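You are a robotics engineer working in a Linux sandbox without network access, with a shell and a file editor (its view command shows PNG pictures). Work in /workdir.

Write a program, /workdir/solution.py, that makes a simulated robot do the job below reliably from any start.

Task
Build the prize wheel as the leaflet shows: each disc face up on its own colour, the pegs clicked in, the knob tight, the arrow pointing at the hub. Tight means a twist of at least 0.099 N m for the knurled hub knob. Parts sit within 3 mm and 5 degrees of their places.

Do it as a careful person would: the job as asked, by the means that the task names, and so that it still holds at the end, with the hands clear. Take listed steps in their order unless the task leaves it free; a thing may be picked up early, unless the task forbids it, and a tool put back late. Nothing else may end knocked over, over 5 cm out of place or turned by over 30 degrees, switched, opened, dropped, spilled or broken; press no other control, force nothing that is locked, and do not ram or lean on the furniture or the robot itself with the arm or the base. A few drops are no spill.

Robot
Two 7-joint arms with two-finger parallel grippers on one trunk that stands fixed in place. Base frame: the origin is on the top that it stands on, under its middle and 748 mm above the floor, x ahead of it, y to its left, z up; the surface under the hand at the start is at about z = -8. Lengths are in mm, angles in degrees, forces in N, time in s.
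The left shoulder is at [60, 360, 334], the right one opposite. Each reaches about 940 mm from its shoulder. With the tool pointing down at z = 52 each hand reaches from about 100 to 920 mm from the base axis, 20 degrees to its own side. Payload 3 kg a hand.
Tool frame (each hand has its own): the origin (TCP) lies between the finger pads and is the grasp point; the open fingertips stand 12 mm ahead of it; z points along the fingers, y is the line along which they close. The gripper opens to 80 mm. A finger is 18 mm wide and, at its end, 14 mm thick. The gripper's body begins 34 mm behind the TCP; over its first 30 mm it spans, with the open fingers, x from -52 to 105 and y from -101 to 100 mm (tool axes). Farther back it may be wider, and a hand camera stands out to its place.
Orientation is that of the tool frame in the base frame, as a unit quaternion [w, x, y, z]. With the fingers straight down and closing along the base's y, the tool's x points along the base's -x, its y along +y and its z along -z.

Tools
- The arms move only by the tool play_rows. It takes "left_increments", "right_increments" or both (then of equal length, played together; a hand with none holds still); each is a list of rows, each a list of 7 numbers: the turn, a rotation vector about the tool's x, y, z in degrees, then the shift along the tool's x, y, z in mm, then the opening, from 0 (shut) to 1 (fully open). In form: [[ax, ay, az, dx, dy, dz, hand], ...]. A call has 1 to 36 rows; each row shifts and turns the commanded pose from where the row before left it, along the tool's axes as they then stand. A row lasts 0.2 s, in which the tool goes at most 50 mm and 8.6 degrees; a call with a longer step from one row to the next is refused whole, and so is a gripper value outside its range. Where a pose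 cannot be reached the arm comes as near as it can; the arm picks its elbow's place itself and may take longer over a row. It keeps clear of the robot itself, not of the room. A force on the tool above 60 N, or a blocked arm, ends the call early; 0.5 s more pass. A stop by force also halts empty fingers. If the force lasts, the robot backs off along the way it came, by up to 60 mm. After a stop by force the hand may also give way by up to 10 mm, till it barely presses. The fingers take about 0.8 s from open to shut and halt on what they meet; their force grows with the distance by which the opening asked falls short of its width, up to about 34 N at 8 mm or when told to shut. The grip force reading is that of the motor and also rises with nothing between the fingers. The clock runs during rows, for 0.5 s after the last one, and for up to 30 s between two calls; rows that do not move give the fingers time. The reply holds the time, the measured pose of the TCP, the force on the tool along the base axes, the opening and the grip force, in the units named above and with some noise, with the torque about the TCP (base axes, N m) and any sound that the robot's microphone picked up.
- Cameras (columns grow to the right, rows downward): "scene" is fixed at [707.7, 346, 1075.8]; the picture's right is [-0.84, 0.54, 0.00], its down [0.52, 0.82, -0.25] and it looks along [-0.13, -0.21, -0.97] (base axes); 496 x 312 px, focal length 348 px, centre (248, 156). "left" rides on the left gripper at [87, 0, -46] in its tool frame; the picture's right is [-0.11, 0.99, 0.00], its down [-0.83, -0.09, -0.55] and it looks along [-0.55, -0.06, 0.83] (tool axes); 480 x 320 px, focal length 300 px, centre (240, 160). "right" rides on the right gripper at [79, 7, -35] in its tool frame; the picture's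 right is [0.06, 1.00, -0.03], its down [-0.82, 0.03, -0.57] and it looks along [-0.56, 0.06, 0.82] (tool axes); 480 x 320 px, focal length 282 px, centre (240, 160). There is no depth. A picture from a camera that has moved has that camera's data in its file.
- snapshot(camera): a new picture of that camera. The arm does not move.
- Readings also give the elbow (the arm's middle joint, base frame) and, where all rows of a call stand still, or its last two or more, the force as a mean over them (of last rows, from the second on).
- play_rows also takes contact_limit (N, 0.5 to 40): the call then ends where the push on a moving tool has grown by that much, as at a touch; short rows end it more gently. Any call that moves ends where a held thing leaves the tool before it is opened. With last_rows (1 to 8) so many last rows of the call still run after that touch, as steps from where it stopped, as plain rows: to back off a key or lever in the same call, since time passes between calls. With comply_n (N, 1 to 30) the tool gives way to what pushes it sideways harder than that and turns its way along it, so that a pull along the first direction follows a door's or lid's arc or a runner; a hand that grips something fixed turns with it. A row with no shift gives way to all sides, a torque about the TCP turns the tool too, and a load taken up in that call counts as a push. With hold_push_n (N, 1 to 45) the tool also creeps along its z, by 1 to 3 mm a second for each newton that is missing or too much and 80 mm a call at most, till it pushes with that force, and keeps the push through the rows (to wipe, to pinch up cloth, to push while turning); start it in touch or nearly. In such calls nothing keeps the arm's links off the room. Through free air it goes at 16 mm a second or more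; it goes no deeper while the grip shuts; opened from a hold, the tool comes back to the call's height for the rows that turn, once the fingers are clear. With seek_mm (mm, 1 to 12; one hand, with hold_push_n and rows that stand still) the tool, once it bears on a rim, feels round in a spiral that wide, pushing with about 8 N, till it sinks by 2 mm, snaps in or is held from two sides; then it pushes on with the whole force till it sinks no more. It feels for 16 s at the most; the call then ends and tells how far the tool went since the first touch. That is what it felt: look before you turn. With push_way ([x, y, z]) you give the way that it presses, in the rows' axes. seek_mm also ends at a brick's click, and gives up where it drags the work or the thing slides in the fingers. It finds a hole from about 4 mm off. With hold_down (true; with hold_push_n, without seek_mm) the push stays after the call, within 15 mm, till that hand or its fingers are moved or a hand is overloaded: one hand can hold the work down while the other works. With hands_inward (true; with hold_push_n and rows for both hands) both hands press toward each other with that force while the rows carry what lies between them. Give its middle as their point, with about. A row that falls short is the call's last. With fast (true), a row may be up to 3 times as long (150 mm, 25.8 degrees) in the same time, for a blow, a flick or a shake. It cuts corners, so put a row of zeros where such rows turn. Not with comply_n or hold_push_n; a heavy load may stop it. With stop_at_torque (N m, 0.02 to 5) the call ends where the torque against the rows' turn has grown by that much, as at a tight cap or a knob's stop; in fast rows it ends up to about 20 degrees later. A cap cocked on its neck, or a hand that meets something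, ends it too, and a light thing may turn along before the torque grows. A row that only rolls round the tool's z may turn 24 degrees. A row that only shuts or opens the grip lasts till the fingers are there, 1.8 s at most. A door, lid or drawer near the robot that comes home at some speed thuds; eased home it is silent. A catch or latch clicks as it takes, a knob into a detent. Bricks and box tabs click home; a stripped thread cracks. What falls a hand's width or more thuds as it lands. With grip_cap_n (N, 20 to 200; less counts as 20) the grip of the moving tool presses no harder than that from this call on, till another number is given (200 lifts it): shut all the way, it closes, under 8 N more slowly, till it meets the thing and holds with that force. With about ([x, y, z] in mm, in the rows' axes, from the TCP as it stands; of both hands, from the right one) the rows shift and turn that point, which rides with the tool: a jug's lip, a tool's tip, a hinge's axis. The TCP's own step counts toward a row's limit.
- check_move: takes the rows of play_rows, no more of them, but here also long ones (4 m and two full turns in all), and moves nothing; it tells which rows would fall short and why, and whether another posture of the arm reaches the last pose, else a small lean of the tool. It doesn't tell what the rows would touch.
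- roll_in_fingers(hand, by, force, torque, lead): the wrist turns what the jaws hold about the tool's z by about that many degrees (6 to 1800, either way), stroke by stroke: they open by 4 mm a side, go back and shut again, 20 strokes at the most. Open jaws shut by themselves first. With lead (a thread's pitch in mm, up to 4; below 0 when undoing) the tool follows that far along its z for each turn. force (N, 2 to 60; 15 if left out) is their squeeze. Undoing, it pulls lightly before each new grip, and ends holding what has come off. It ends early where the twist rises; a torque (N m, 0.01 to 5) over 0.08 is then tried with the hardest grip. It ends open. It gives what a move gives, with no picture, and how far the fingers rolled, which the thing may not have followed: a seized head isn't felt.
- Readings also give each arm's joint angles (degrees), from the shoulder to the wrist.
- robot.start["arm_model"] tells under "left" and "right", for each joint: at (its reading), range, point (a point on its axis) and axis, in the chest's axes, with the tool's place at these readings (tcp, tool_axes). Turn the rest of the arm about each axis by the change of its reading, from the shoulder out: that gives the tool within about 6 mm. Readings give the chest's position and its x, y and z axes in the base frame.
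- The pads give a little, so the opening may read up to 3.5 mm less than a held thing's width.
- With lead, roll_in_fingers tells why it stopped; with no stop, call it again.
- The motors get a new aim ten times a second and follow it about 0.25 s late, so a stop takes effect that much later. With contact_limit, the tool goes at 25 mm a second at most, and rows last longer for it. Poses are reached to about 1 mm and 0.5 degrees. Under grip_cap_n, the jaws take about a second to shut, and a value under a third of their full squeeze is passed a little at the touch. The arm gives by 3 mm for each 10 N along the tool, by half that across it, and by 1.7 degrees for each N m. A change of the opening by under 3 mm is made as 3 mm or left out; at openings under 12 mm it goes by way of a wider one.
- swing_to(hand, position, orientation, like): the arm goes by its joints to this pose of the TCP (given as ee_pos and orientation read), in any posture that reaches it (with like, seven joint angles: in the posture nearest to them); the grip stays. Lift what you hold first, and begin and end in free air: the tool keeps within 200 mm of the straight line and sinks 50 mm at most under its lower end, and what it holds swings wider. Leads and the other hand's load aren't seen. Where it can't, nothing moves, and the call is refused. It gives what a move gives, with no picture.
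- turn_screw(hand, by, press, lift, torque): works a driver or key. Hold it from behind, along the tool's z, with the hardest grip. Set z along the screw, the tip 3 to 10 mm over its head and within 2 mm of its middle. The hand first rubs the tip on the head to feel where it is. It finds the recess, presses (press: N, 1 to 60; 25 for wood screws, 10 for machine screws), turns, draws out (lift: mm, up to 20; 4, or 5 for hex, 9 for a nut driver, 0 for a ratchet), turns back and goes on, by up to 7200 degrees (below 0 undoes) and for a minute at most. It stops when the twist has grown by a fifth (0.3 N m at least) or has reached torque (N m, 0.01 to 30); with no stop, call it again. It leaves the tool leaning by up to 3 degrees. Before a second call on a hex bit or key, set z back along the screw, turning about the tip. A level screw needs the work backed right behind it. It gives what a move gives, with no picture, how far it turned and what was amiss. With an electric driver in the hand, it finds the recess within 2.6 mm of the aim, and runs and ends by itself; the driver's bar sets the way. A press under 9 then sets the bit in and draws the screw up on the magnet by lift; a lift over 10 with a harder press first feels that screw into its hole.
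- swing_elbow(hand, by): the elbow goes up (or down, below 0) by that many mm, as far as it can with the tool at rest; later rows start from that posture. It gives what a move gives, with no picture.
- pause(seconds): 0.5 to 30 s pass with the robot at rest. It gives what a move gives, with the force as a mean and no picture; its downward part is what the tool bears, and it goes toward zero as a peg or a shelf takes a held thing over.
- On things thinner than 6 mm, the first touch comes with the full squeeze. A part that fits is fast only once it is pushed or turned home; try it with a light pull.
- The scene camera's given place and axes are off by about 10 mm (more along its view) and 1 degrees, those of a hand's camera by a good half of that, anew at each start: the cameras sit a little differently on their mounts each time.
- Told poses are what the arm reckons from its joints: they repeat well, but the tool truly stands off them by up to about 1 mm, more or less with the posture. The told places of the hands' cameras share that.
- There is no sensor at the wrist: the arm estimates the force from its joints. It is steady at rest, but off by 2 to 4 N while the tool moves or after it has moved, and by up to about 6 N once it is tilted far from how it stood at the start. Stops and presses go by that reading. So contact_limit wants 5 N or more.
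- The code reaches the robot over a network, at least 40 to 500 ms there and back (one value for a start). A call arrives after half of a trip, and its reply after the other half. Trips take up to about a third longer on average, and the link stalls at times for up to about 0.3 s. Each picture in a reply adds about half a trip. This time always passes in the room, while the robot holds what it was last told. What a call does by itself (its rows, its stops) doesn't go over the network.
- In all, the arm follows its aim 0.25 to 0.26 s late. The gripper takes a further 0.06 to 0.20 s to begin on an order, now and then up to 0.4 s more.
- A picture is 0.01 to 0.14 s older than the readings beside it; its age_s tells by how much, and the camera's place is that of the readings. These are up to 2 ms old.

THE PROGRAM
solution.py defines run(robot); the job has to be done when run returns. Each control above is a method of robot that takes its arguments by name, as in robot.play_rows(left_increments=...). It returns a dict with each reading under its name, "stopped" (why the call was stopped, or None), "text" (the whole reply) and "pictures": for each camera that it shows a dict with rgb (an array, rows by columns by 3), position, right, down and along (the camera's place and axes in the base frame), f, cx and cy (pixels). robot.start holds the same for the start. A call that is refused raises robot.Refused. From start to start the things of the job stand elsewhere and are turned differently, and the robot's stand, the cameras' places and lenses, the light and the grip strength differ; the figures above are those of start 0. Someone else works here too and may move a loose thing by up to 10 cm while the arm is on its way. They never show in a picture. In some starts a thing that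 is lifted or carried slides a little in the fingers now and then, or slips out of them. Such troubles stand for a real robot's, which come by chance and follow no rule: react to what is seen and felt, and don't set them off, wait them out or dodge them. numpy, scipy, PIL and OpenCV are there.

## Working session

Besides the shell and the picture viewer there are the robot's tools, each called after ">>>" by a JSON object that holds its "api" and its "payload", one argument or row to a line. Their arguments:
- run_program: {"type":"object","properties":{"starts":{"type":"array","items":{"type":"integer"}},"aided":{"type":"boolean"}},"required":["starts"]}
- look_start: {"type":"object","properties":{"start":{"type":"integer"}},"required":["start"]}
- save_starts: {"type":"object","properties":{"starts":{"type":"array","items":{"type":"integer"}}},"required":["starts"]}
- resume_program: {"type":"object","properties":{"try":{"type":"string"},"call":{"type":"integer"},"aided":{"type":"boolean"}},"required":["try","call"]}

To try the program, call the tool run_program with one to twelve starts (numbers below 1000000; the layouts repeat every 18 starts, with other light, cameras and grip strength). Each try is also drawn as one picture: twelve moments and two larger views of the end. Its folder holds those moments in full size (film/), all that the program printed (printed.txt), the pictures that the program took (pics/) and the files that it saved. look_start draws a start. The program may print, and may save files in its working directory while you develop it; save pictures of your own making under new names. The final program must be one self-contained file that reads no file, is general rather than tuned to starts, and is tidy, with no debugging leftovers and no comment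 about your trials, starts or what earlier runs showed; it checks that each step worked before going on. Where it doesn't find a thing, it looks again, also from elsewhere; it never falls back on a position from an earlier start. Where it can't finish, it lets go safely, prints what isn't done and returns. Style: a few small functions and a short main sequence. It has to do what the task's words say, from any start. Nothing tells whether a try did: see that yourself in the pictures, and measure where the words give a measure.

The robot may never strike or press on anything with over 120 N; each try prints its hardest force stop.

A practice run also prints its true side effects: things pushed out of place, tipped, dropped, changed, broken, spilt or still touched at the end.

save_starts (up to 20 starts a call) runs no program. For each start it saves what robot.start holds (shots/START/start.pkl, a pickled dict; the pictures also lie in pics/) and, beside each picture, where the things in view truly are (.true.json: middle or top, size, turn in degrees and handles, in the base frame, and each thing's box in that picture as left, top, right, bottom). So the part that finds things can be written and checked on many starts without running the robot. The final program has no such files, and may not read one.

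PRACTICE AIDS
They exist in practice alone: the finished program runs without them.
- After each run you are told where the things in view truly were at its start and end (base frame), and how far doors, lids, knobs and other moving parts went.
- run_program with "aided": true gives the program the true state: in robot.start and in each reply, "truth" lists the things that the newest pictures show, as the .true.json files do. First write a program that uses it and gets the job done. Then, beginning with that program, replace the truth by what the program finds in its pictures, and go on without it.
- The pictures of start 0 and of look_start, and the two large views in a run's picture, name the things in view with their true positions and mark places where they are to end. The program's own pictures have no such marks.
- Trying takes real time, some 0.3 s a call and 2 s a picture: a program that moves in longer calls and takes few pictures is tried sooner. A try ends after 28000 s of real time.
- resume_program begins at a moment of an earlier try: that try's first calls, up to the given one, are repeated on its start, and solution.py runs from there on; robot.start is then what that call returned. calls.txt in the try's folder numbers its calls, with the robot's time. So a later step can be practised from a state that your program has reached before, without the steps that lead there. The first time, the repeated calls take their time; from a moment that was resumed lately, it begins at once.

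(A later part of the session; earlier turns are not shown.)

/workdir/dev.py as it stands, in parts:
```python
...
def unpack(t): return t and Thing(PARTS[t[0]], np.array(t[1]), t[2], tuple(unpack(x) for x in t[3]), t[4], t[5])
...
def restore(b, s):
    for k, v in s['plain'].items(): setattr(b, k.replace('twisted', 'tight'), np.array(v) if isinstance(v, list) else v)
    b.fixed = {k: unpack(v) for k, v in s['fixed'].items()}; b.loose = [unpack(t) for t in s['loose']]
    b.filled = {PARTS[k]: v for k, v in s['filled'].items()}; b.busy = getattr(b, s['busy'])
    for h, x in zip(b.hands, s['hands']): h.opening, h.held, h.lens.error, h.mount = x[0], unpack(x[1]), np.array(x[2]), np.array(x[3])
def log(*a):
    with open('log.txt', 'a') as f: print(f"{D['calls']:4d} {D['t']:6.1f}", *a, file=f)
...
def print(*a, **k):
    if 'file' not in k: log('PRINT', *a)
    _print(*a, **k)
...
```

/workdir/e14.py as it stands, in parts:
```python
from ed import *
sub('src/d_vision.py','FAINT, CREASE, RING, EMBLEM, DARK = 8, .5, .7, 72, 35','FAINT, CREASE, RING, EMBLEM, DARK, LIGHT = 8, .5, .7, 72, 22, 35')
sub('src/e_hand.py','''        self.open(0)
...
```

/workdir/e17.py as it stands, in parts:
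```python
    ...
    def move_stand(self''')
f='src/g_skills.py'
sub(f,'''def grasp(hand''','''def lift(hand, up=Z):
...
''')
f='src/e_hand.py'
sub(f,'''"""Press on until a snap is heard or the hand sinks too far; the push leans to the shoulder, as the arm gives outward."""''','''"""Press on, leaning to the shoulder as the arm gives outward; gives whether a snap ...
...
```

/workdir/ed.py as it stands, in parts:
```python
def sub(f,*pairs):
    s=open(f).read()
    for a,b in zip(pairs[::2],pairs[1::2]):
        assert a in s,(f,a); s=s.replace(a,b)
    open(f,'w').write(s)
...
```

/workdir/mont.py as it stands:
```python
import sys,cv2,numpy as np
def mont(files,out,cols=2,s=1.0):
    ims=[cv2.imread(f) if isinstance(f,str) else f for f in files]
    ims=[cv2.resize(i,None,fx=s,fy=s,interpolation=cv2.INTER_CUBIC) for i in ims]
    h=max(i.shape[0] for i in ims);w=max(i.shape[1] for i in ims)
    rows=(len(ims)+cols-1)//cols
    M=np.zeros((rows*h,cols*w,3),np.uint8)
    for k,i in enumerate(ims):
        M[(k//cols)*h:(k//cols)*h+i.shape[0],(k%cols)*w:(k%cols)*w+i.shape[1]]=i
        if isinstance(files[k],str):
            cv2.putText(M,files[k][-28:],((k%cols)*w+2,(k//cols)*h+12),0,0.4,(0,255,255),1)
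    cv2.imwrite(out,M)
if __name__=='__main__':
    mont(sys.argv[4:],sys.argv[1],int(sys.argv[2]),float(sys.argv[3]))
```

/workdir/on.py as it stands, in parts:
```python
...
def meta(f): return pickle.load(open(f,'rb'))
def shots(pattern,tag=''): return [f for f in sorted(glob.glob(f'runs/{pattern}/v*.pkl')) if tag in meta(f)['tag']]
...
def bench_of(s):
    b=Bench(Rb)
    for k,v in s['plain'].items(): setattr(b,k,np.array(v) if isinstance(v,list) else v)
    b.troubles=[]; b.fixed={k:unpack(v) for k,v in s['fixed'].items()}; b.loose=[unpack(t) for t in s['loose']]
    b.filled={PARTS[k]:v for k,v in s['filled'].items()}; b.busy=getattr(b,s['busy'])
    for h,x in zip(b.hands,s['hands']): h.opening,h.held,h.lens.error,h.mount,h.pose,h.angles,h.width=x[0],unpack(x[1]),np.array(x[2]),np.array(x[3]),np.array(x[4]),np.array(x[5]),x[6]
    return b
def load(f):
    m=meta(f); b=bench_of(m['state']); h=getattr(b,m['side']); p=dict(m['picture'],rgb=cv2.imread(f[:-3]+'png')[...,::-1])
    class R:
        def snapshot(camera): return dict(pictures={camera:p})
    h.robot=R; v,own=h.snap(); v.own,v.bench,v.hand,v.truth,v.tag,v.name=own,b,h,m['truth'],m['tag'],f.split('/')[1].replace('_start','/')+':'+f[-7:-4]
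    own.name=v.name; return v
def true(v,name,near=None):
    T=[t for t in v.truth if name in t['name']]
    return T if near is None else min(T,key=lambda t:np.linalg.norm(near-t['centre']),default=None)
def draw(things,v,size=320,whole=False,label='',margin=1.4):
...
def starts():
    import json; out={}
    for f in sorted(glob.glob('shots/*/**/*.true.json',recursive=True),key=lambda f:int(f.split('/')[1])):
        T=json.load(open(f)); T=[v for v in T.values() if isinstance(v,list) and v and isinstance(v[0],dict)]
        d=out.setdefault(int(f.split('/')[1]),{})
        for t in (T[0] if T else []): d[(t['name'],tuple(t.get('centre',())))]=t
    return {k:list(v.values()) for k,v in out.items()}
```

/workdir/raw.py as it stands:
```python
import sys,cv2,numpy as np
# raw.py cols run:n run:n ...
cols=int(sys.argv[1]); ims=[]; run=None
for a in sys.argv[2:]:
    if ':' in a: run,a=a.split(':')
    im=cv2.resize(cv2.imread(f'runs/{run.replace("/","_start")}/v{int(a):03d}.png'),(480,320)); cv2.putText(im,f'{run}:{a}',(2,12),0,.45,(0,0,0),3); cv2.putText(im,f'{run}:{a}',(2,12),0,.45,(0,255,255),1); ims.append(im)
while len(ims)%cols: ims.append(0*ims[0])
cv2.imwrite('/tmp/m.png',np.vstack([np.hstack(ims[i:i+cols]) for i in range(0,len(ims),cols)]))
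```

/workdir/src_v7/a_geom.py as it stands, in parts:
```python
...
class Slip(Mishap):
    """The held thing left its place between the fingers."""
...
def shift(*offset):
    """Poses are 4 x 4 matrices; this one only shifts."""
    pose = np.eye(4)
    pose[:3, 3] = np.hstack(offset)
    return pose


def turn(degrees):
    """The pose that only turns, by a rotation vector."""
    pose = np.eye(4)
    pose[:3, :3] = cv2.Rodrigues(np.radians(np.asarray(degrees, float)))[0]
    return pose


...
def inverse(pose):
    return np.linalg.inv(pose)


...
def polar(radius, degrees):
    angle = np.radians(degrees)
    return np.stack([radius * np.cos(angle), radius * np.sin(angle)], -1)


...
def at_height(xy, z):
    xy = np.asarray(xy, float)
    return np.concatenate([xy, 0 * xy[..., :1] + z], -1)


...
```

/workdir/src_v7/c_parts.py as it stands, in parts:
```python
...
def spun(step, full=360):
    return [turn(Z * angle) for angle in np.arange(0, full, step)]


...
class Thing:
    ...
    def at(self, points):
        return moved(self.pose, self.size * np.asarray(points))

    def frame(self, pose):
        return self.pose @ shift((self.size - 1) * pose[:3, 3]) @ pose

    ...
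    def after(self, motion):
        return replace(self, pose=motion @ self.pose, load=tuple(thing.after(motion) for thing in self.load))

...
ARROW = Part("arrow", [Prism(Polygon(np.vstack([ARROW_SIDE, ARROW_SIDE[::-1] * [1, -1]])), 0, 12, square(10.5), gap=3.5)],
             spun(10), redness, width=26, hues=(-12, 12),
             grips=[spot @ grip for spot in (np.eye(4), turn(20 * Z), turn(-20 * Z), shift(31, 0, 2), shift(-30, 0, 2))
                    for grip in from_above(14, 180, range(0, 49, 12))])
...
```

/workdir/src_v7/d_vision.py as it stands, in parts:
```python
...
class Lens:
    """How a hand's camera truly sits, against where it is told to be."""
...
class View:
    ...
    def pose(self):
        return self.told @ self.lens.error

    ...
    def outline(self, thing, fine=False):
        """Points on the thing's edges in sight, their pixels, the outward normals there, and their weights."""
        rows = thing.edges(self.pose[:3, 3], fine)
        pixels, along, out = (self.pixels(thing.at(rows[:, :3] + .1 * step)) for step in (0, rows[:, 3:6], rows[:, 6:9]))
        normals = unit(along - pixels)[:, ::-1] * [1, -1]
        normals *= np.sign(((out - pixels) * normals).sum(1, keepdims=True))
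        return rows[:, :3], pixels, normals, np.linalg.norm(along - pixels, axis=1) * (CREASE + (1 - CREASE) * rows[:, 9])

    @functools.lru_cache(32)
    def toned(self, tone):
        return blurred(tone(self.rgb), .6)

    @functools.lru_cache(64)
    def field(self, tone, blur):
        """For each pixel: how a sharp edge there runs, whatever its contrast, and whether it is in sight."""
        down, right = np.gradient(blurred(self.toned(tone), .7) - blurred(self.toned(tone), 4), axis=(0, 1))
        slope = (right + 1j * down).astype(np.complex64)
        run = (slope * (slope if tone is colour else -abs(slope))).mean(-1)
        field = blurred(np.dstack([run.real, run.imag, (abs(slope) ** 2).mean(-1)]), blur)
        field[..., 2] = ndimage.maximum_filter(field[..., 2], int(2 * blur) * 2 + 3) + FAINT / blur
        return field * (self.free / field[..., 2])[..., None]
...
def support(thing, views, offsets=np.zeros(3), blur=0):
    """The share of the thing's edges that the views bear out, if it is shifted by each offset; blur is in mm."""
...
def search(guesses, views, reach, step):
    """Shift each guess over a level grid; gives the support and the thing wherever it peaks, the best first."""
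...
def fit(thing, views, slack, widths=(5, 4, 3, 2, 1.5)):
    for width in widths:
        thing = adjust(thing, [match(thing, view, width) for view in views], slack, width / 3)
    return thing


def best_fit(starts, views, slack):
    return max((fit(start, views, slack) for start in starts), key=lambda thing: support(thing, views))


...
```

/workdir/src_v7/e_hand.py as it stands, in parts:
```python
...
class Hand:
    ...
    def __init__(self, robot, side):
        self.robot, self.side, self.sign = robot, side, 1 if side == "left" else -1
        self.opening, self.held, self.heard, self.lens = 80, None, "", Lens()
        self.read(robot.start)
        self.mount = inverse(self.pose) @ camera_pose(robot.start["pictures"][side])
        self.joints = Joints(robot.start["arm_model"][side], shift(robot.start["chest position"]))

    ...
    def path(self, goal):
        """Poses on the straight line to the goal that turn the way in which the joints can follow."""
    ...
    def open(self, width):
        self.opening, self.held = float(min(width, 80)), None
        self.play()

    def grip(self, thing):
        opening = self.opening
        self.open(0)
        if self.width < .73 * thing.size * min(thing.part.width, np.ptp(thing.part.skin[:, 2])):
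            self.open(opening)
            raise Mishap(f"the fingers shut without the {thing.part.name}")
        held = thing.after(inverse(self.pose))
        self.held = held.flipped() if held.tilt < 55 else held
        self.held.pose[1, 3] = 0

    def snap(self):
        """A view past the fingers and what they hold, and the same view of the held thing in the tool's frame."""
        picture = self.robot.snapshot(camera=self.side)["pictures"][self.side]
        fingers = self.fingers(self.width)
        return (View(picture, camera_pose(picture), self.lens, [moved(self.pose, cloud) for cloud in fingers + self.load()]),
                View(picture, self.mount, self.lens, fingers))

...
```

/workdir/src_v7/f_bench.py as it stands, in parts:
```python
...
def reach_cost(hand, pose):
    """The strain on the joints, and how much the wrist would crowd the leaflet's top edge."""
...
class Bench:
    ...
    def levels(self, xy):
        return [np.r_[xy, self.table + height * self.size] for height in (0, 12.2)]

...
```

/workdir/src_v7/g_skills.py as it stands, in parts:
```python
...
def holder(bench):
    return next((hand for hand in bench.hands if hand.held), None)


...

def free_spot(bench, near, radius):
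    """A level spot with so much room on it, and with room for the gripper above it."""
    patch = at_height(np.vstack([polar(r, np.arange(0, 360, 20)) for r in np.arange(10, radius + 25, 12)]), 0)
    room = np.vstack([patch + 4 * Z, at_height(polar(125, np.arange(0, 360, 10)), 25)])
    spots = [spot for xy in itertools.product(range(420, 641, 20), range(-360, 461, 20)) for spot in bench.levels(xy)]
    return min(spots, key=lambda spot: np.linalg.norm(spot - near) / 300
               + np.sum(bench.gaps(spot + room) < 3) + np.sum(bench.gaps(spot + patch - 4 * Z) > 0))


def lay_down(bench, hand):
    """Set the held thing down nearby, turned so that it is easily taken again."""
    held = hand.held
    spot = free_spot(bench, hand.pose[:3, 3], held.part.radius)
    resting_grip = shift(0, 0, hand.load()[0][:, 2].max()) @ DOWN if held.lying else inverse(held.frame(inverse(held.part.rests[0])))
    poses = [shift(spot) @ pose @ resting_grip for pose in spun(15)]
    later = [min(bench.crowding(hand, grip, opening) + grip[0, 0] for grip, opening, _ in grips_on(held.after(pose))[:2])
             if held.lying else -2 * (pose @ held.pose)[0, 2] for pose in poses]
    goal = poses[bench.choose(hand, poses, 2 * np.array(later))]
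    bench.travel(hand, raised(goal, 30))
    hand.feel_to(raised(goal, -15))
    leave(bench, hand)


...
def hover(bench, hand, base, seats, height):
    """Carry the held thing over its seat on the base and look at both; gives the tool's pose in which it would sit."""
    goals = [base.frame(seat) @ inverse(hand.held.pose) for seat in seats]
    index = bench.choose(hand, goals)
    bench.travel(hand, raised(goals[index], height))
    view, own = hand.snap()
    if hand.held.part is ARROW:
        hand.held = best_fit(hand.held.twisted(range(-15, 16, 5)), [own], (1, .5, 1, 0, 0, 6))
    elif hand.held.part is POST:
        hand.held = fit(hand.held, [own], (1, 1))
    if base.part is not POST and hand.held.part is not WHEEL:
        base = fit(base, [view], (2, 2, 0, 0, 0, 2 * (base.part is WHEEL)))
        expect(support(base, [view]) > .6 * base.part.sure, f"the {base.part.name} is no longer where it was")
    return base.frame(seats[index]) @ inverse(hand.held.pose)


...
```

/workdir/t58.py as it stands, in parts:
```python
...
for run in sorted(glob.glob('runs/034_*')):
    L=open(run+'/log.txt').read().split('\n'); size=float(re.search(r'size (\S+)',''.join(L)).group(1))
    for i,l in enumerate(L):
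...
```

```bash
cd /workdir && cat on.py; ls runs/034_start67/s*.pkl | tail -4; cat > t60.py <<'E'
from on import *
import traceback
for run,n in (('034_start67',169),):
    f=f'runs/{run}/v{n:03d}.pkl'
    b=bench_of(f)
    h=holder(b); print(h.side,h.pose[:3,3],h.held.pose)
    held=h.held
    spot=free_spot(b,h.pose[:3,3],held.part.radius); print('spot',spot,held.part.radius)
    rg=inverse(held.frame(inverse(held.part.rests[0]))); print(rg)
    poses=[shift(spot)@p@rg for p in spun(15)]
    print([round(reach_cost(h,p),1) for p in poses])
E
./py t60.py
```

```text
# harness for views saved by dev.py
import glob,pickle,time,sys,os
os.environ['OMP_NUM_THREADS']='1'; os.environ['OPENBLAS_NUM_THREADS']='1'
for f in sorted(glob.glob('src/*.py')): exec(compile(open(f).read(),f,'exec'))
from mont import mont
np.set_printoptions(suppress=True,precision=2,linewidth=200)
PARTS={p.name:p for p in list(globals().values()) if isinstance(p,Part)}
def unpack(t): return t and Thing(PARTS[t[0]],np.array(t[1]),t[2],tuple(unpack(x) for x in t[3]),t[4],t[5])
START=pickle.load(open(sorted(glob.glob('shots/*/start.pkl'))[0],'rb'))
class Rb: start=START
def meta(f): return pickle.load(open(f,'rb'))
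def shots(pattern,tag=''): return [f for f in sorted(glob.glob(f'runs/{pattern}/v*.pkl')) if tag in meta(f)['tag']]
def nxt(f,k=1): return f[:-7]+'%03d.pkl'%(int(f[-7:-4])+k)
def bench_of(s):
    b=Bench(Rb)
    for k,v in s['plain'].items(): setattr(b,k,np.array(v) if isinstance(v,list) else v)
    b.troubles=[]; b.fixed={k:unpack(v) for k,v in s['fixed'].items()}; b.loose=[unpack(t) for t in s['loose']]
    b.filled={PARTS[k]:v for k,v in s['filled'].items()}; b.busy=getattr(b,s['busy'])
    for h,x in zip(b.hands,s['hands']): h.opening,h.held,h.lens.error,h.mount,h.pose,h.angles,h.width=x[0],unpack(x[1]),np.array(x[2]),np.array(x[3]),np.array(x[4]),np.array(x[5]),x[6]
    return b
def load(f):
    m=meta(f); b=bench_of(m['state']); h=getattr(b,m['side']); p=dict(m['picture'],rgb=cv2.imread(f[:-3]+'png')[...,::-1])
    class R:
        def snapshot(camera): return dict(pictures={camera:p})
    h.robot=R; v,own=h.snap(); v.own,v.bench,v.hand,v.truth,v.tag,v.name=own,b,h,m['truth'],m['tag'],f.split('/')[1].replace('_start','/')+':'+f[-7:-4]
    own.name=v.name; return v
def true(v,name,near=None):
    T=[t for t in v.truth if name in t['name']]
    return T if near is None else min(T,key=lambda t:np.linalg.norm(near-t['centre']),default=None)
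def draw(things,v,size=320,whole=False,label='',margin=1.4):
    uv=np.vstack([v.outline(t)[1] for t in things]+[np.zeros((0,2))]); W=H=size
    if whole or not len(uv): sc=size/320; c=v.intrinsics[:2,2]; W=size*3//2
    else: c=(uv.min(0)+uv.max(0))/2; sc=size/(np.ptp(uv,axis=0).max()*margin)
    o=np.array([W,H])/2
    im=cv2.convertScaleAbs(cv2.warpAffine((v.rgb*(.8+.2*v.free[...,None]))[...,::-1].copy(),np.c_[np.eye(2)*sc,o-sc*c],(W,H),flags=cv2.INTER_CUBIC),alpha=1.15)
    for p in np.clip((uv-c)*sc+o,-99,9999): cv2.circle(im,(int(p[0]*16),int(p[1]*16)),12,(255,255,0),-1,cv2.LINE_AA,4)
    for i,l in enumerate((v.name+' '+label).split('\n')):
        cv2.putText(im,l,(2,12+13*i),0,.42,(0,0,0),3,cv2.LINE_AA); cv2.putText(im,l,(2,12+13*i),0,.42,(0,255,255),1,cv2.LINE_AA)
    return im
TABLE=[-8.0,-6.3,-6.2,-3.9,-6.0,-9.2,-2.5,-.7,-5,-7.4,-7.8,-8.1,-3.8,-8.6,-.1,-2.3,-5.8,-.1]
def layout(f): return int(f.split('_start')[1].split('/')[0])%18
def starts():
    import json; out={}
    for f in sorted(glob.glob('shots/*/**/*.true.json',recursive=True),key=lambda f:int(f.split('/')[1])):
        T=json.load(open(f)); T=[v for v in T.values() if isinstance(v,list) and v and isinstance(v[0],dict)]
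        d=out.setdefault(int(f.split('/')[1]),{})
        for t in (T[0] if T else []): d[(t['name'],tuple(t.get('centre',())))]=t
    return {k:list(v.values()) for k,v in out.items()}
runs/034_start67/s0751.pkl
runs/034_start67/s0771.pkl
runs/034_start67/s0790.pkl
runs/034_start67/s0809.pklTraceback (most recent call last):
  File "/workdir/t60.py", line 5, in <module>
    b=bench_of(f)
  File "/workdir/on.py", line 16, in bench_of
    for k,v in s['plain'].items(): setattr(b,k,np.array(v) if isinstance(v,list) else v)
               ~^^^^^^^^^
TypeError: string indices must be integers, not 'str'
```

```bash
cd /workdir && sed -i "s/b=bench_of(f)/b=bench_of(meta(f)['state'])/" t60.py && ./py t60.py
```

```text
right [414.1 192.7 106.1] [[-1.   -0.    0.    0.18]
 [-0.    1.    0.    0.15]
 [-0.    0.   -1.   51.05]
 [ 0.    0.    0.    1.  ]]
spot [480.   360.     3.15] 74.3370701601832
[[-1.   -0.   -0.    0.18]
 [-0.    1.    0.   -0.25]
 [ 0.    0.   -1.   51.05]
 [ 0.    0.    0.    1.  ]]
[inf, inf, inf, inf, inf, inf, inf, inf, inf, inf, inf, inf, inf, inf, inf, inf, inf, inf, inf, inf, inf, inf, inf, inf]
```

```bash
cd /workdir; cat > t61.py <<'E'
from on import *
import re
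# truth of held things at hover, per part: slides seen, with width at grip / at hover
for run in sorted(glob.glob('runs/0[23]*')):
    if not os.path.exists(run+'/log.txt'): continue
    wg=w=None
    for l in open(run+'/log.txt'):
        m=re.search(r' w (\S+) q',l)
        if m:
            w=float(m[1])
            if 'grip.open' in l and 'let_go' not in l: wg=w; first=True
        m=re.search(r'HOVER.*held \[.*?\] (\w+) \[.*?\] tilt (\d+) ERR \[(.*?)\] true tilt (\d+)',l)
        if m and wg and first:
            first=False
            e=np.array(m[3].split(),float)
            print(m[1],run[5:].replace('_start','/'),l.split()[0],*e,m[4],wg,w)
E
./py t61.py > /tmp/hov.txt; wc -l /tmp/hov.txt; awk '{d=$8-$9; if (d<0) d=-d; z=$6<0?-$6:$6; if ((z>4 && z<40) || ($7>3 && $7<60 && z<40) || d>0.6) print}' /tmp/hov.txt | sort | head -70; cut -d' ' -f1 /tmp/hov.txt | sort | uniq -c
```

```text
662 /tmp/hov.txt
disc 024/9 265 -0.8 0.1 -0.6 5 39.9 39.9
disc 027/21 216 0.8 0.4 -0.8 6 39.6 39.6
disc 027/29 307 0.1 -0.7 2.8 8 44.3 44.3
disc 034/59 186 1.8 -0.1 2.1 1 47.4 39.7
disc 034/60 262 -0.0 -0.3 -1.1 4 40.2 40.2
knob 033/50 226 0.4 0.3 0.7 7 31.7 31.7
knob 033/52 231 -0.3 0.0 -0.8 4 32.3 32.3
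peg 023/19 460 -0.6 0.3 -6.5 180 10.8 10.8
peg 024/12 563 25.3 85.8 24.5 0 10.1 10.1
peg 024/17 349 86.8 34.4 24.6 1 10.4 10.4
peg 024/2 359 92.5 11.0 23.5 2 10.4 10.4
peg 024/7 402 67.1 62.9 23.6 1 10.2 10.2
peg 027/26 610 -91.9 36.1 22.8 0 11.5 11.3
peg 034/64 1141 84.9 25.6 23.3 1 10.1 10.1
post 034/67 682 -1.6 2.8 15.2 11 15.6 14.2
wheel 029/44 113 -0.9 0.5 4.2 3 34.8 34.8
     27 arrow
     60 bearing
    260 disc
     14 knob
    215 peg
     29 post
     57 wheel
```

```bash
cd /workdir && cat > t62.py <<'E'
from on import *
ims=[]
for f in shots('0[23]*','set_post.hover'):
    v=load(f); h=v.hand
    if not h.held or not true(v,'pointer post'): continue
    t=true(v,'pointer post')[0]
    a=fit(h.held,[v.own],(1,1))
    b=best_fit([h.held.after(turn(Y*l)@shift(z*Z)) for z in (0,7,14) for l in (0,-8,8)],[v.own],(1,1,2,0,3))
    e=lambda x: x.after(h.pose).at([0,0,37])-t['centre']
    print(v.name,h.width,t['tilt'],e(a),f'{support(a,[v.own]):.2f} |',e(b),f'{180-b.tilt:.1f} {support(b,[v.own]):.2f}')
    if '/67' in v.name and len(ims)<4: ims+=[draw([a],v.own,300,True),draw([b],v.own,300,True)]
cv2.imwrite('/tmp/m.png',np.vstack([np.hstack(ims[:2]),np.hstack(ims[2:4])]))
E
./py t62.py
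```

```text
024/10:183 15.1 0 [ 1.56 -0.89  0.73] 0.32 | [0.56 0.16 1.87] 1.5 0.31
024/12:181 14.9 1 [ 1.57 -0.77  0.34] 0.17 | [  0.49  -1.48 -15.62] 0.3 0.19
024/13:142 15.6 0 [1.33 0.74 0.23] 0.17 | [  0.38   0.17 -14.4 ] 2.4 0.22
024/17:137 15.6 2 [ 0.13  0.69 -0.03] 0.13 | [ -0.03   1.18 -13.56] 12.3 0.16
024/2:142 15.7 0 [ 0.4   1.32 -0.58] 0.16 | [ -0.53   0.35 -13.85] 0.8 0.18
024/7:157 15.6 0 [ 1.5   0.09 -0.01] 0.24 | [1.34 0.   0.16] 0.4 0.24
024/9:151 15.1 0 [-0.42  1.27  0.84] 0.09 | [  0.07   0.21 -13.01] 0.4 0.10
027/21:147 15.0 1 [-1.    0.95  1.4 ] 0.14 | [ -0.48   0.09 -10.16] 0.5 0.16
027/22:133 16.6 1 [0.44 0.82 0.1 ] 0.15 | [-0.06  0.52 -8.76] 0.9 0.17
027/23:263 15.0 0 [-0.16  0.69  0.12] 0.13 | [ -1.28  -0.13 -13.91] 1.0 0.15
027/26:147 16.9 1 [ 0.62 -0.25 -0.86] 0.19 | [ -1.58  -2.05 -14.27] 8.9 0.21
027/29:153 16.7 0 [0.36 0.41 0.04] 0.16 | [ -2.02  -2.21 -19.03] 9.8 0.21
027/33:139 16.0 1 [1.21 0.09 0.97] 0.14 | [  0.39  -0.57 -11.3 ] 0.5 0.16
027/34:284 16.6 1 [ 0.37  1.59 -0.25] 0.14 | [ -0.19   0.78 -12.89] 1.7 0.14
032/42:194 15.1 0 [ 0.91 -0.65 -0.11] 0.24 | [ 1.11 -0.91 -0.4 ] 0.2 0.27
032/45:207 10.3 0 [-54.25 405.34  50.9 ] -0.03 | [-54.75 406.14  51.79] 9.4 -0.02
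032/45:212 10.3 0 [-52.89 405.79  50.91] 0.03 | [-53.89 406.12  49.5 ] 3.5 0.04
032/47:187 16.7 0 [ 1.71  0.11 -1.67] 0.13 | [ -0.46   2.54 -18.27] 12.4 0.16
033/50:395 15.8 0 [-0.72  0.12  0.66] 0.30 | [-0.37 -0.39  1.17] 0.6 0.30
033/53:241 15.8 1 [-0.25 -0.46 -0.23] 0.17 | [-1.14 -0.95 -2.98] 3.3 0.21
034/59:158 14.9 0 [ 0.15  0.18 -0.44] 0.17 | [ -0.9   -0.38 -14.88] 2.4 0.22
034/60:173 15.0 0 [-0.36 -1.    0.09] 0.18 | [  0.16  -1.54 -14.75] 0.2 0.19
034/61:162 15.6 0 [0.27 0.21 0.35] 0.16 | [ -2.09  -1.54 -18.37] 12.4 0.23
034/62:159 16.8 1 [0.11 0.35 1.  ] 0.12 | [ -1.14  -0.5  -10.7 ] 1.0 0.15
034/63:159 15.2 0 [-0.5   0.18  0.15] 0.10 | [ -0.45   0.24 -10.15] 0.5 0.13
034/66:144 15.0 0 [0.18 0.36 0.49] 0.17 | [-0.35  0.1   0.82] 0.8 0.21
034/67:159 14.2 11 [-1.57  2.78 15.22] 0.11 | [-0.69  0.31 -0.27] 10.4 0.29
034/67:164 14.2 3 [ 0.32  0.75 18.13] 0.12 | [1.05 1.23 0.8 ] 2.2 0.37
034/67:169 14.2 1 [ 0.62  1.23 16.13] 0.15 | [-0.33  0.58  0.6 ] 0.6 0.37
034/67:174 14.2 0 [ 0.7   0.46 15.03] 0.14 | [0.11 1.39 0.12] 0.6 0.36
034/67:179 14.2 0 [-0.28  0.62 14.03] 0.12 | [ 0.39  1.08 -0.11] 0.1 0.31
034/67:184 14.2 0 [-0.04  1.03 15.43] 0.14 | [-0.12  1.27 -0.2 ] 0.3 0.38
034/67:189 14.2 0 [ 0.07  0.28 16.23] 0.15 | [-0.12  0.18  0.56] 0.2 0.37
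034/67:194 14.2 0 [-0.09  0.83 17.63] 0.10 | [-0.41  1.33  3.64] 0.5 0.26
034/68:152 15.7 0 [-0.02  0.99  0.82] 0.16 | [ -2.34  -0.54 -14.39] 10.7 0.18
034/69:230 16.0 0 [0.66 0.99 0.61] 0.15 | [ -3.03  -1.39 -17.15] 9.3 0.24
034/70:159 16.5 0 [0.92 0.93 0.16] 0.15 | [ -0.38  -0.61 -11.26] 1.6 0.21
```

View /tmp/m.png

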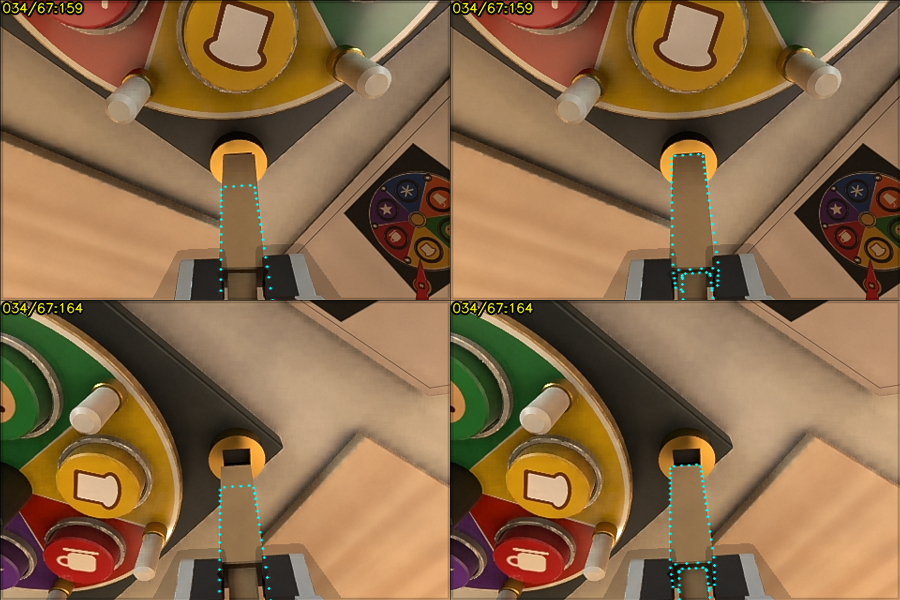

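```bash
cd /workdir && cat > e19.py <<'E'
from ed import *
sub('src/d_vision.py','lru_cache(32)','lru_cache(10)','lru_cache(64)','lru_cache(20)')
sub('src/g_skills.py','''def free_spot(bench, near, radius):
    """A level spot with so much room on it, and with room for the gripper above it."""
    patch = at_height(np.vstack([polar(r, np.arange(0, 360, 20)) for r in np.arange(10, radius + 25, 12)]), 0)
''','''def free_spot(bench, hand):
    """A level spot in the hand's reach, with room for what it holds and for the gripper above it."""
    patch = at_height(np.vstack([polar(r, np.arange(0, 360, 20)) for r in np.arange(10, hand.held.part.radius + 25, 12)]), 0)
''','''range(-360, 461, 20)) for spot in bench.levels(xy)]
    return min(spots, key=lambda spot: np.linalg.norm(spot - near) / 300''','''range(-340, 461, 20)) if hand.sign * xy[1] > -100
             for spot in bench.levels(xy)]
    return min(spots, key=lambda spot: np.linalg.norm(spot - hand.pose[:3, 3]) / 300''',
'''    held = hand.held
    spot = free_spot(bench, hand.pose[:3, 3], held.part.radius)
''','''    held, spot = hand.held, free_spot(bench, hand)
''','''    view, own = hand.snap()
    if hand.held.part is ARROW:''','''    if abs(hand.width - hand.first_width) > 1:
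        raise Slip(f"the {hand.held.part.name} slid in the fingers")
    view, own = hand.snap()
    if hand.held.part is ARROW:''')
sub('src/e_hand.py','self.opening, self.held, self.heard, self.lens = 80, None, "", Lens()','self.opening, self.held, self.first_width, self.heard, self.lens = 80, None, 0, "", Lens()',
'''        self.held.pose[1, 3] = 0
''','''        self.held.pose[1, 3], self.first_width = 0, self.width
''')
sub('dev.py',"= x[0], unpack(x[1]), np.array(x[2]), np.array(x[3])","= x[0], unpack(x[1]), np.array(x[2]), np.array(x[3]); h.first_width = x[6]")
E
./py e19.py; grep -n "PRINT" runs/034_start64/log.txt | cut -c1-120
```

```text
248: 140  448.6 PRINT Mishap: the disc is no longer where it was
715: 449  939.2 PRINT Mishap: left unclicked on purpose
977: 618 1252.4 PRINT Mishap: the fingers met something beside the peg
1016: 639 1302.5 PRINT Mishap: the fingers met something beside the peg
1061: 663 1362.3 PRINT Mishap: the peg is no longer where it was
1100: 685 1418.4 PRINT Mishap: the fingers met something beside the peg
1423: 889 1840.5 PRINT Mishap: the fingers met something beside the peg
1464: 910 1888.5 PRINT Mishap: the fingers met something beside the peg
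1504: 931 1941.2 PRINT Mishap: the fingers met something beside the peg
1545: 951 1995.1 PRINT Mishap: the peg is no longer where it was
1586: 975 2055.0 PRINT Mishap: the fingers met something beside the peg
1625: 998 2109.8 PRINT Mishap: the fingers met something beside the peg
1662:1019 2161.8 PRINT Mishap: the fingers met something beside the peg
1960:1217 2555.6 PRINT Mishap: the wheel is no longer where it was
1967:1222 2566.4 PRINT Not done: peg, disc, post, arrow
1970:1223 2570.6 PRINT end 2570.6 calls 1223 pics 333
```

```bash
cd /workdir && sed -n '700,1970p' runs/034_start64/log.txt | grep "INSPECT\|BEST\|PRINT\|grasp.feel\|TAKE_STOCK" | sed 's/, / /g; s/  */ /g; s/\[ /[/g; s/ \]/]/g; s/ q \[[^]]*\]//; s/the fingers met something beside the/MET/' | cut -c1-150 | head -90
```

```text
 449 939.2 PRINT Mishap: left unclicked on purpose
 454 947.1 TAKE_STOCK {'disc': [1 4 5 2 3 0] 'peg': [2]}
 465 978.6 INSPECT guess [332.8 72.6 34.7] 0.31 -> None 
 470 989.9 INSPECT guess [330.1 -16.3 34.7] 0.26 -> None 
 475 1000.0 INSPECT guess [585.7 336.2 9.1] 0.30 -> peg [584.5 331.3 9.1] tilt 90 ERR [0.5 -0.7 0.1] true tilt 90 rim pe c 0.26
 475 1000.0 BEST_GRIP [584.4 331.1 16.9] x [-0.9 0.4 -0.] open 38 crowd 1.0 z [0. 0. -1.]
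 481 1009.8 l grasp.feel_to 6 [584.4 331.0 16.5] F [-1.1 1.0 2.2] w 37.9 
 491 1029.1 INSPECT guess [500. 340.5 9.] 1.00 -> peg [499.3 340.8 9.1] tilt 90 ERR [0.3 -0.2 0.1] true tilt 90 rim pe c 0.30
 491 1029.1 BEST_GRIP [491.1 341.7 16.9] x [-1. 0.1 -0.] open 21 crowd 1.0 z [0. -0. -1.]
 497 1038.1 l grasp.feel_to 5 [490.1 341.8 17.4] F [1.3 0.2 -1.2] w 20.9 
 534 1090.2 TAKE_STOCK {'disc': [1 4 5 2 3 0] 'peg': [2 3]}
 538 1096.9 INSPECT guess [596.9 410. 9.1] 0.28 -> None 
 543 1107.2 INSPECT guess [507.1 266.3 9.1] 0.27 -> peg [509.9 258. 9.1] tilt 90 ERR [0.9 -1. 0.1] true tilt 90 rim pe c 0.32
 543 1107.2 BEST_GRIP [514.9 251.5 16.9] x [0.6 -0.8 -0.] open 21 crowd 0.9 z [-0. 0. -1.]
 549 1119.1 l grasp.feel_to 6 [515.0 251.6 16.9] F [0.3 -0.2 1.6] w 21.6 
 584 1173.3 TAKE_STOCK {'disc': [1 4 5 2 3 0] 'peg': [2 3 1]}
 588 1180.2 INSPECT guess [653.1 -65.3 9.1] 0.19 -> None 
 593 1191.0 INSPECT guess [482.6 148.2 -2.4] 0.17 -> None 
 597 1198.2 INSPECT guess [767. 141.9 -2.4] 0.16 -> None 
 612 1242.6 INSPECT guess [465. -34.1 34.7] 0.33 -> peg [464.3 -33.3 34.7] tilt 90 ERR [-0.7 -0.3 -0.3] true tilt 90 rim pe c 0.32
 612 1242.6 BEST_GRIP [464.3 -33.6 42.5] x [-0.9 -0.4 -0.] open 38 crowd 9.3 z [0. 0. -1.]
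 618 1252.4 r grasp.feel_to 6 [464.9 -34.0 54.8] F [-0.7 0.5 3.8] w 37.9 {'stopped': 'TOUCH'}
 618 1252.4 PRINT Mishap: MET peg
 623 1259.2 TAKE_STOCK {'disc': [1 4 5 2 3 0] 'peg': [2 3 1]}
 633 1291.5 INSPECT guess [465.2 -33.4 34.7] 0.34 -> peg [464.7 -33.6 34.7] tilt 90 ERR [-0.3 -0.6 -0.3] true tilt 90 rim pe c 0.31
 633 1291.5 BEST_GRIP [470.2 -39.7 42.5] x [0.7 -0.7 -0.] open 34 crowd 7.3 z [-0. 0. -1.]
 639 1302.5 r grasp.feel_to 6 [471.6 -39.1 54.3] F [-0.5 1.3 2.5] w 33.8 {'stopped': 'TOUCH'}
 639 1302.5 PRINT Mishap: MET peg
 644 1310.8 TAKE_STOCK {'disc': [1 4 5 2 3 0] 'peg': [2 3 1]}
 654 1340.4 INSPECT guess [307. 52.5 14.6] 0.23 -> None 
 661 1355.6 INSPECT guess [393. 66.6 34.7] 0.17 -> peg [401.5 56.4 34.7] tilt 90 ERR [64.5 47.4 -11.3] true tilt 1 rim pe c 0.21
 661 1355.6 BEST_GRIP [404.5 63.9 42.5] x [0.4 0.9 -0.] open 38 crowd 7.7 z [-0. -0. -1.]
 663 1362.3 PRINT Mishap: the peg is no longer where it was
 668 1369.6 TAKE_STOCK {'disc': [1 4 5 2 3 0] 'peg': [2 3 1]}
 679 1404.7 INSPECT guess [466.7 -33.4 34.7] 0.38 -> peg [466.2 -32.9 34.7] tilt 90 ERR [-0.8 0.1 -0.3] true tilt 90 rim pe c 0.34
 679 1404.7 BEST_GRIP [462.4 -34.2 42.5] x [1. 0.2 -0.] open 38 crowd 9.1 z [-0. 0. -1.]
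 685 1418.4 r grasp.feel_to 5 [462.7 -33.7 55.0] F [-3.0 0.4 3.6] w 37.9 {'stopped': 'TOUCH'}
 685 1418.4 PRINT Mishap: MET peg
 692 1428.9 TAKE_STOCK {'disc': [1 4 5 2 3 0] 'peg': [2 3 1]}
 702 1462.1 INSPECT guess [319.6 -7. 14.6] 0.20 -> None 
 707 1473.8 INSPECT guess [439.9 90.4 34.7] 0.19 -> None 
 712 1485.7 INSPECT guess [387.2 22. 34.7] 0.18 -> None 
 724 1523.0 INSPECT guess [374.6 -460.3 -2.4] 0.30 -> None 
 728 1531.5 INSPECT guess [402.9 56.1 34.7] 0.21 -> None 
 732 1540.1 INSPECT guess [505.3 2.8 47.7] 0.19 -> None 
 742 1573.1 INSPECT guess [610.8 -165.6 -2.4] 0.17 -> None 
 746 1580.2 INSPECT guess [512.6 5.9 34.7] 0.17 -> None 
 751 1591.7 INSPECT guess [514.5 77.6 34.7] 0.15 -> None 
 761 1619.6 INSPECT guess [626.5 418.9 9.1] 0.32 -> peg [627.2 417.9 9.1] tilt 90 ERR [1.2 -1.1 0.1] true tilt 90 rim pe c 0.32
 761 1619.6 BEST_GRIP [630.7 410.4 16.9] x [0.4 -0.9 -0.] open 21 crowd 1.0 z [-0. 0. -1.]
 767 1629.6 l grasp.feel_to 6 [631.6 410.0 16.9] F [-0.4 0.8 2.5] w 21.6 
 802 1680.2 TAKE_STOCK {'disc': [1 4 5 2 3 0] 'peg': [2 3 1 4]}
 806 1687.0 INSPECT guess [557. 407.3 9.1] 0.28 -> peg [558.1 406.8 9.1] tilt 90 ERR [1.1 -1.2 0.1] true tilt 90 rim pe c 0.28
 806 1687.0 BEST_GRIP [553. 400.3 16.9] x [-0.6 -0.8 -0.] open 15 crowd 1.0 z [0. 0. -1.]
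 812 1696.1 l grasp.feel_to 5 [552.9 400.3 16.6] F [0.0 1.5 2.5] w 15.6 
 849 1749.3 TAKE_STOCK {'disc': [1 4 5 2 3 0] 'peg': [2 3 1 4 0]}
 854 1760.8 INSPECT guess [482.6 250.3 -2.4] 0.18 -> None 
 858 1770.4 INSPECT guess [637.3 255. -2.4] 0.17 -> None 
 862 1777.5 INSPECT guess [487.5 155. 9.1] 0.16 -> None 
 866 1784.8 INSPECT guess [760.1 142.1 9.1] 0.15 -> None 
 883 1829.9 INSPECT guess [467.7 -33. 34.7] 0.36 -> peg [467.5 -32.9 34.7] tilt 90 ERR [-0.5 -0.9 -0.3] true tilt 90 rim pe c 0.31
 883 1829.9 BEST_GRIP [472.7 -39.2 42.5] x [0.7 -0.8 -0.] open 34 crowd 8.5 z [-0. 0. -1.]
 889 1840.5 r grasp.feel_to 6 [472.8 -38.9 54.0] F [-0.3 0.9 1.5] w 33.8 {'stopped': 'TOUCH'}
 889 1840.5 PRINT Mishap: MET peg
 894 1848.5 TAKE_STOCK {'disc': [1 4 5 2 3 0] 'peg': [2 3 1 4 0]}
 904 1878.5 INSPECT guess [468.2 -32.1 34.7] 0.36 -> peg [468. -32. 34.7] tilt 90 ERR [-0. -1. -0.3] true tilt 90 rim pe c 0.30
 904 1878.5 BEST_GRIP [471.4 -30.3 42.5] x [-0.9 -0.5 -0.] open 38 crowd 9.7 z [0. 0. -1.]
 910 1888.5 r grasp.feel_to 6 [471.6 -30.3 54.4] F [-2.7 0.0 2.7] w 37.9 {'stopped': 'TOUCH'}
 910 1888.5 PRINT Mishap: MET peg
 915 1898.1 TAKE_STOCK {'disc': [1 4 5 2 3 0] 'peg': [2 3 1 4 0]}
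 925 1927.8 INSPECT guess [468.8 -30.7 34.7] 0.36 -> peg [469. -30.1 34.7] tilt 90 ERR [-0. -0.1 -0.3] true tilt 90 rim pe c 0.31
 925 1927.8 BEST_GRIP [461.1 -31.9 42.5] x [1. 0.2 -0.] open 38 crowd 9.6 z [-0. 0. -1.]
 931 1941.2 r grasp.feel_to 5 [461.2 -30.7 54.9] F [-1.0 0.6 2.8] w 37.9 {'stopped': 'TOUCH'}
 931 1941.2 PRINT Mishap: MET peg
 938 1953.2 TAKE_STOCK {'disc': [1 4 5 2 3 0] 'peg': [2 3 1 4 0]}
 949 1988.9 INSPECT guess [356.9 104.4 34.7] 0.27 -> peg [370. 95.7 30.9] tilt 11 ERR [9. 7.7 -15.1] true tilt 1 rim pe c 0.22
 949 1988.9 BEST_GRIP [371.8 97. 43.] x [1. 0.3 -0.2] open 25 crowd 5.6 z [-0.2 -0.1 -1.]
 951 1995.1 PRINT Mishap: the peg is no longer where it was
 956 2005.1 TAKE_STOCK {'disc': [1 4 5 2 3 0] 'peg': [2 3 1 4 0]}
 969 2044.0 INSPECT guess [469.8 -29.9 34.7] 0.37 -> peg [469.8 -30. 34.7] tilt 90 ERR [-0.2 -1. -0.3] true tilt 90 rim pe c 0.33
 969 2044.0 BEST_GRIP [461.9 -31.8 42.5] x [-1. -0.2 -0.] open 38 crowd 9.0 z [0. 0. -1.]
 975 2055.0 r grasp.feel_to 6 [462.2 -31.5 54.7] F [-2.5 -0.2 1.3] w 37.9 {'stopped': 'TOUCH'}
 975 2055.0 PRINT Mishap: MET peg
 982 2066.3 TAKE_STOCK {'disc': [1 4 5 2 3 0] 'peg': [2 3 1 4 0]}
 992 2097.5 INSPECT guess [471.4 -29.1 34.7] 0.35 -> peg [471.3 -29.1 34.7] tilt 90 ERR [-0.7 -1.1 -0.3] true tilt 90 rim pe c 0.35
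 992 2097.5 BEST_GRIP [471.3 -29.4 42.5] x [0.8 0.5 -0.] open 38 crowd 9.4 z [-0. -0. -1.]
 998 2109.8 r grasp.feel_to 6 [471.9 -29.9 54.8] F [-1.7 1.0 5.1] w 37.9 {'stopped': 'TOUCH'}
 998 2109.8 PRINT Mishap: MET peg
1003 2119.8 TAKE_STOCK {'disc': [1 4 5 2 3 0] 'peg': [2 3 1 4 0]}
1013 2150.4 INSPECT guess [472.7 -28.3 34.7] 0.38 -> peg [472.5 -28.2 34.7] tilt 90 ERR [-0.5 -0.2 -0.3] true tilt 90 rim pe c 0.32
```

```bash
cd /workdir && cat > t63.py <<'E'
from on import *
last=None
for f in shots('034_start64'):
    m=meta(f)
    for t in m['truth']:
        if 'purple lead' in t['name']:
            if last is None or np.linalg.norm(np.subtract(t['centre'],last))>2: print(f[-7:-4],m['state']['call'],m['tag'],t); last=t['centre']
E
./py t63.py | cut -c1-260 | head; grep "PIC" runs/034_start64/log.txt | awk '$1>=610 && $1<=614'; cat ex/unclick.py; ls -d tries/034* 2>/dev/null | head -2; ls runs/034_start64 | grep -v "^[vs][0-9]"
```

```text
 610 1239.3 PIC 146 right place_peg.take.find.look_round.look
 612 1242.6 PIC 147 right place_peg.take.find.look_round.look
 614 1247.5 PIC 148 right place_peg.take.pick

# faults on purpose: a peg left unclicked, a knob set on off centre
_click = Hand.click
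def click(hand):
    b = D['bench']
    if len(b.filled[PEG]) == 1 and not D.get('unclicked'):
        D['unclicked'] = 1; start = hand.pose
        way = unit(at_height((hand.joints.points[1] - hand.pose[:3, 3])[:2] / 3000, -1))
        while hand.force[2] < 17 and 'snap' not in hand.heard and hand.short_of(start) > -9: hand.move(raised(hand.pose, 3, way))
        hand.ease_off(way); let_go(hand, 40); log('FAULT unclicked', hand.heard)
        raise Mishap('left unclicked on purpose')
    return _click(hand)
Hand.click = click
calls.txt
film
film.png
log.txt
pics
printed.txt
solution.py
```

```bash
cd /workdir && ./py raw.py 2 034/64:146 147 148 150; cat > t63.py <<'E'
from on import *
import collections
c=collections.Counter()
for f in shots('034_start64'):
    for t in meta(f)['truth']: c[t['name']]+=1
print(c)
S=starts()
print([ (t['name'],t.get('centre')) for t in S[10] if 'lead' in t['name'] or 'plug' in t['name']])
E
./py t63.py | cut -c1-1500
```

```text
Counter({'rim peg': 1975, 'prize wheel stand': 333, 'six-colour prize wheel': 333, 'red prize disc': 333, 'yellow prize disc': 333, 'green prize disc': 333, 'orange prize disc': 333, 'blue prize disc': 333, 'purple prize disc': 333, 'pointer post': 333, 'arrow pointer': 333, 'nylon bearing': 23})
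[]
```

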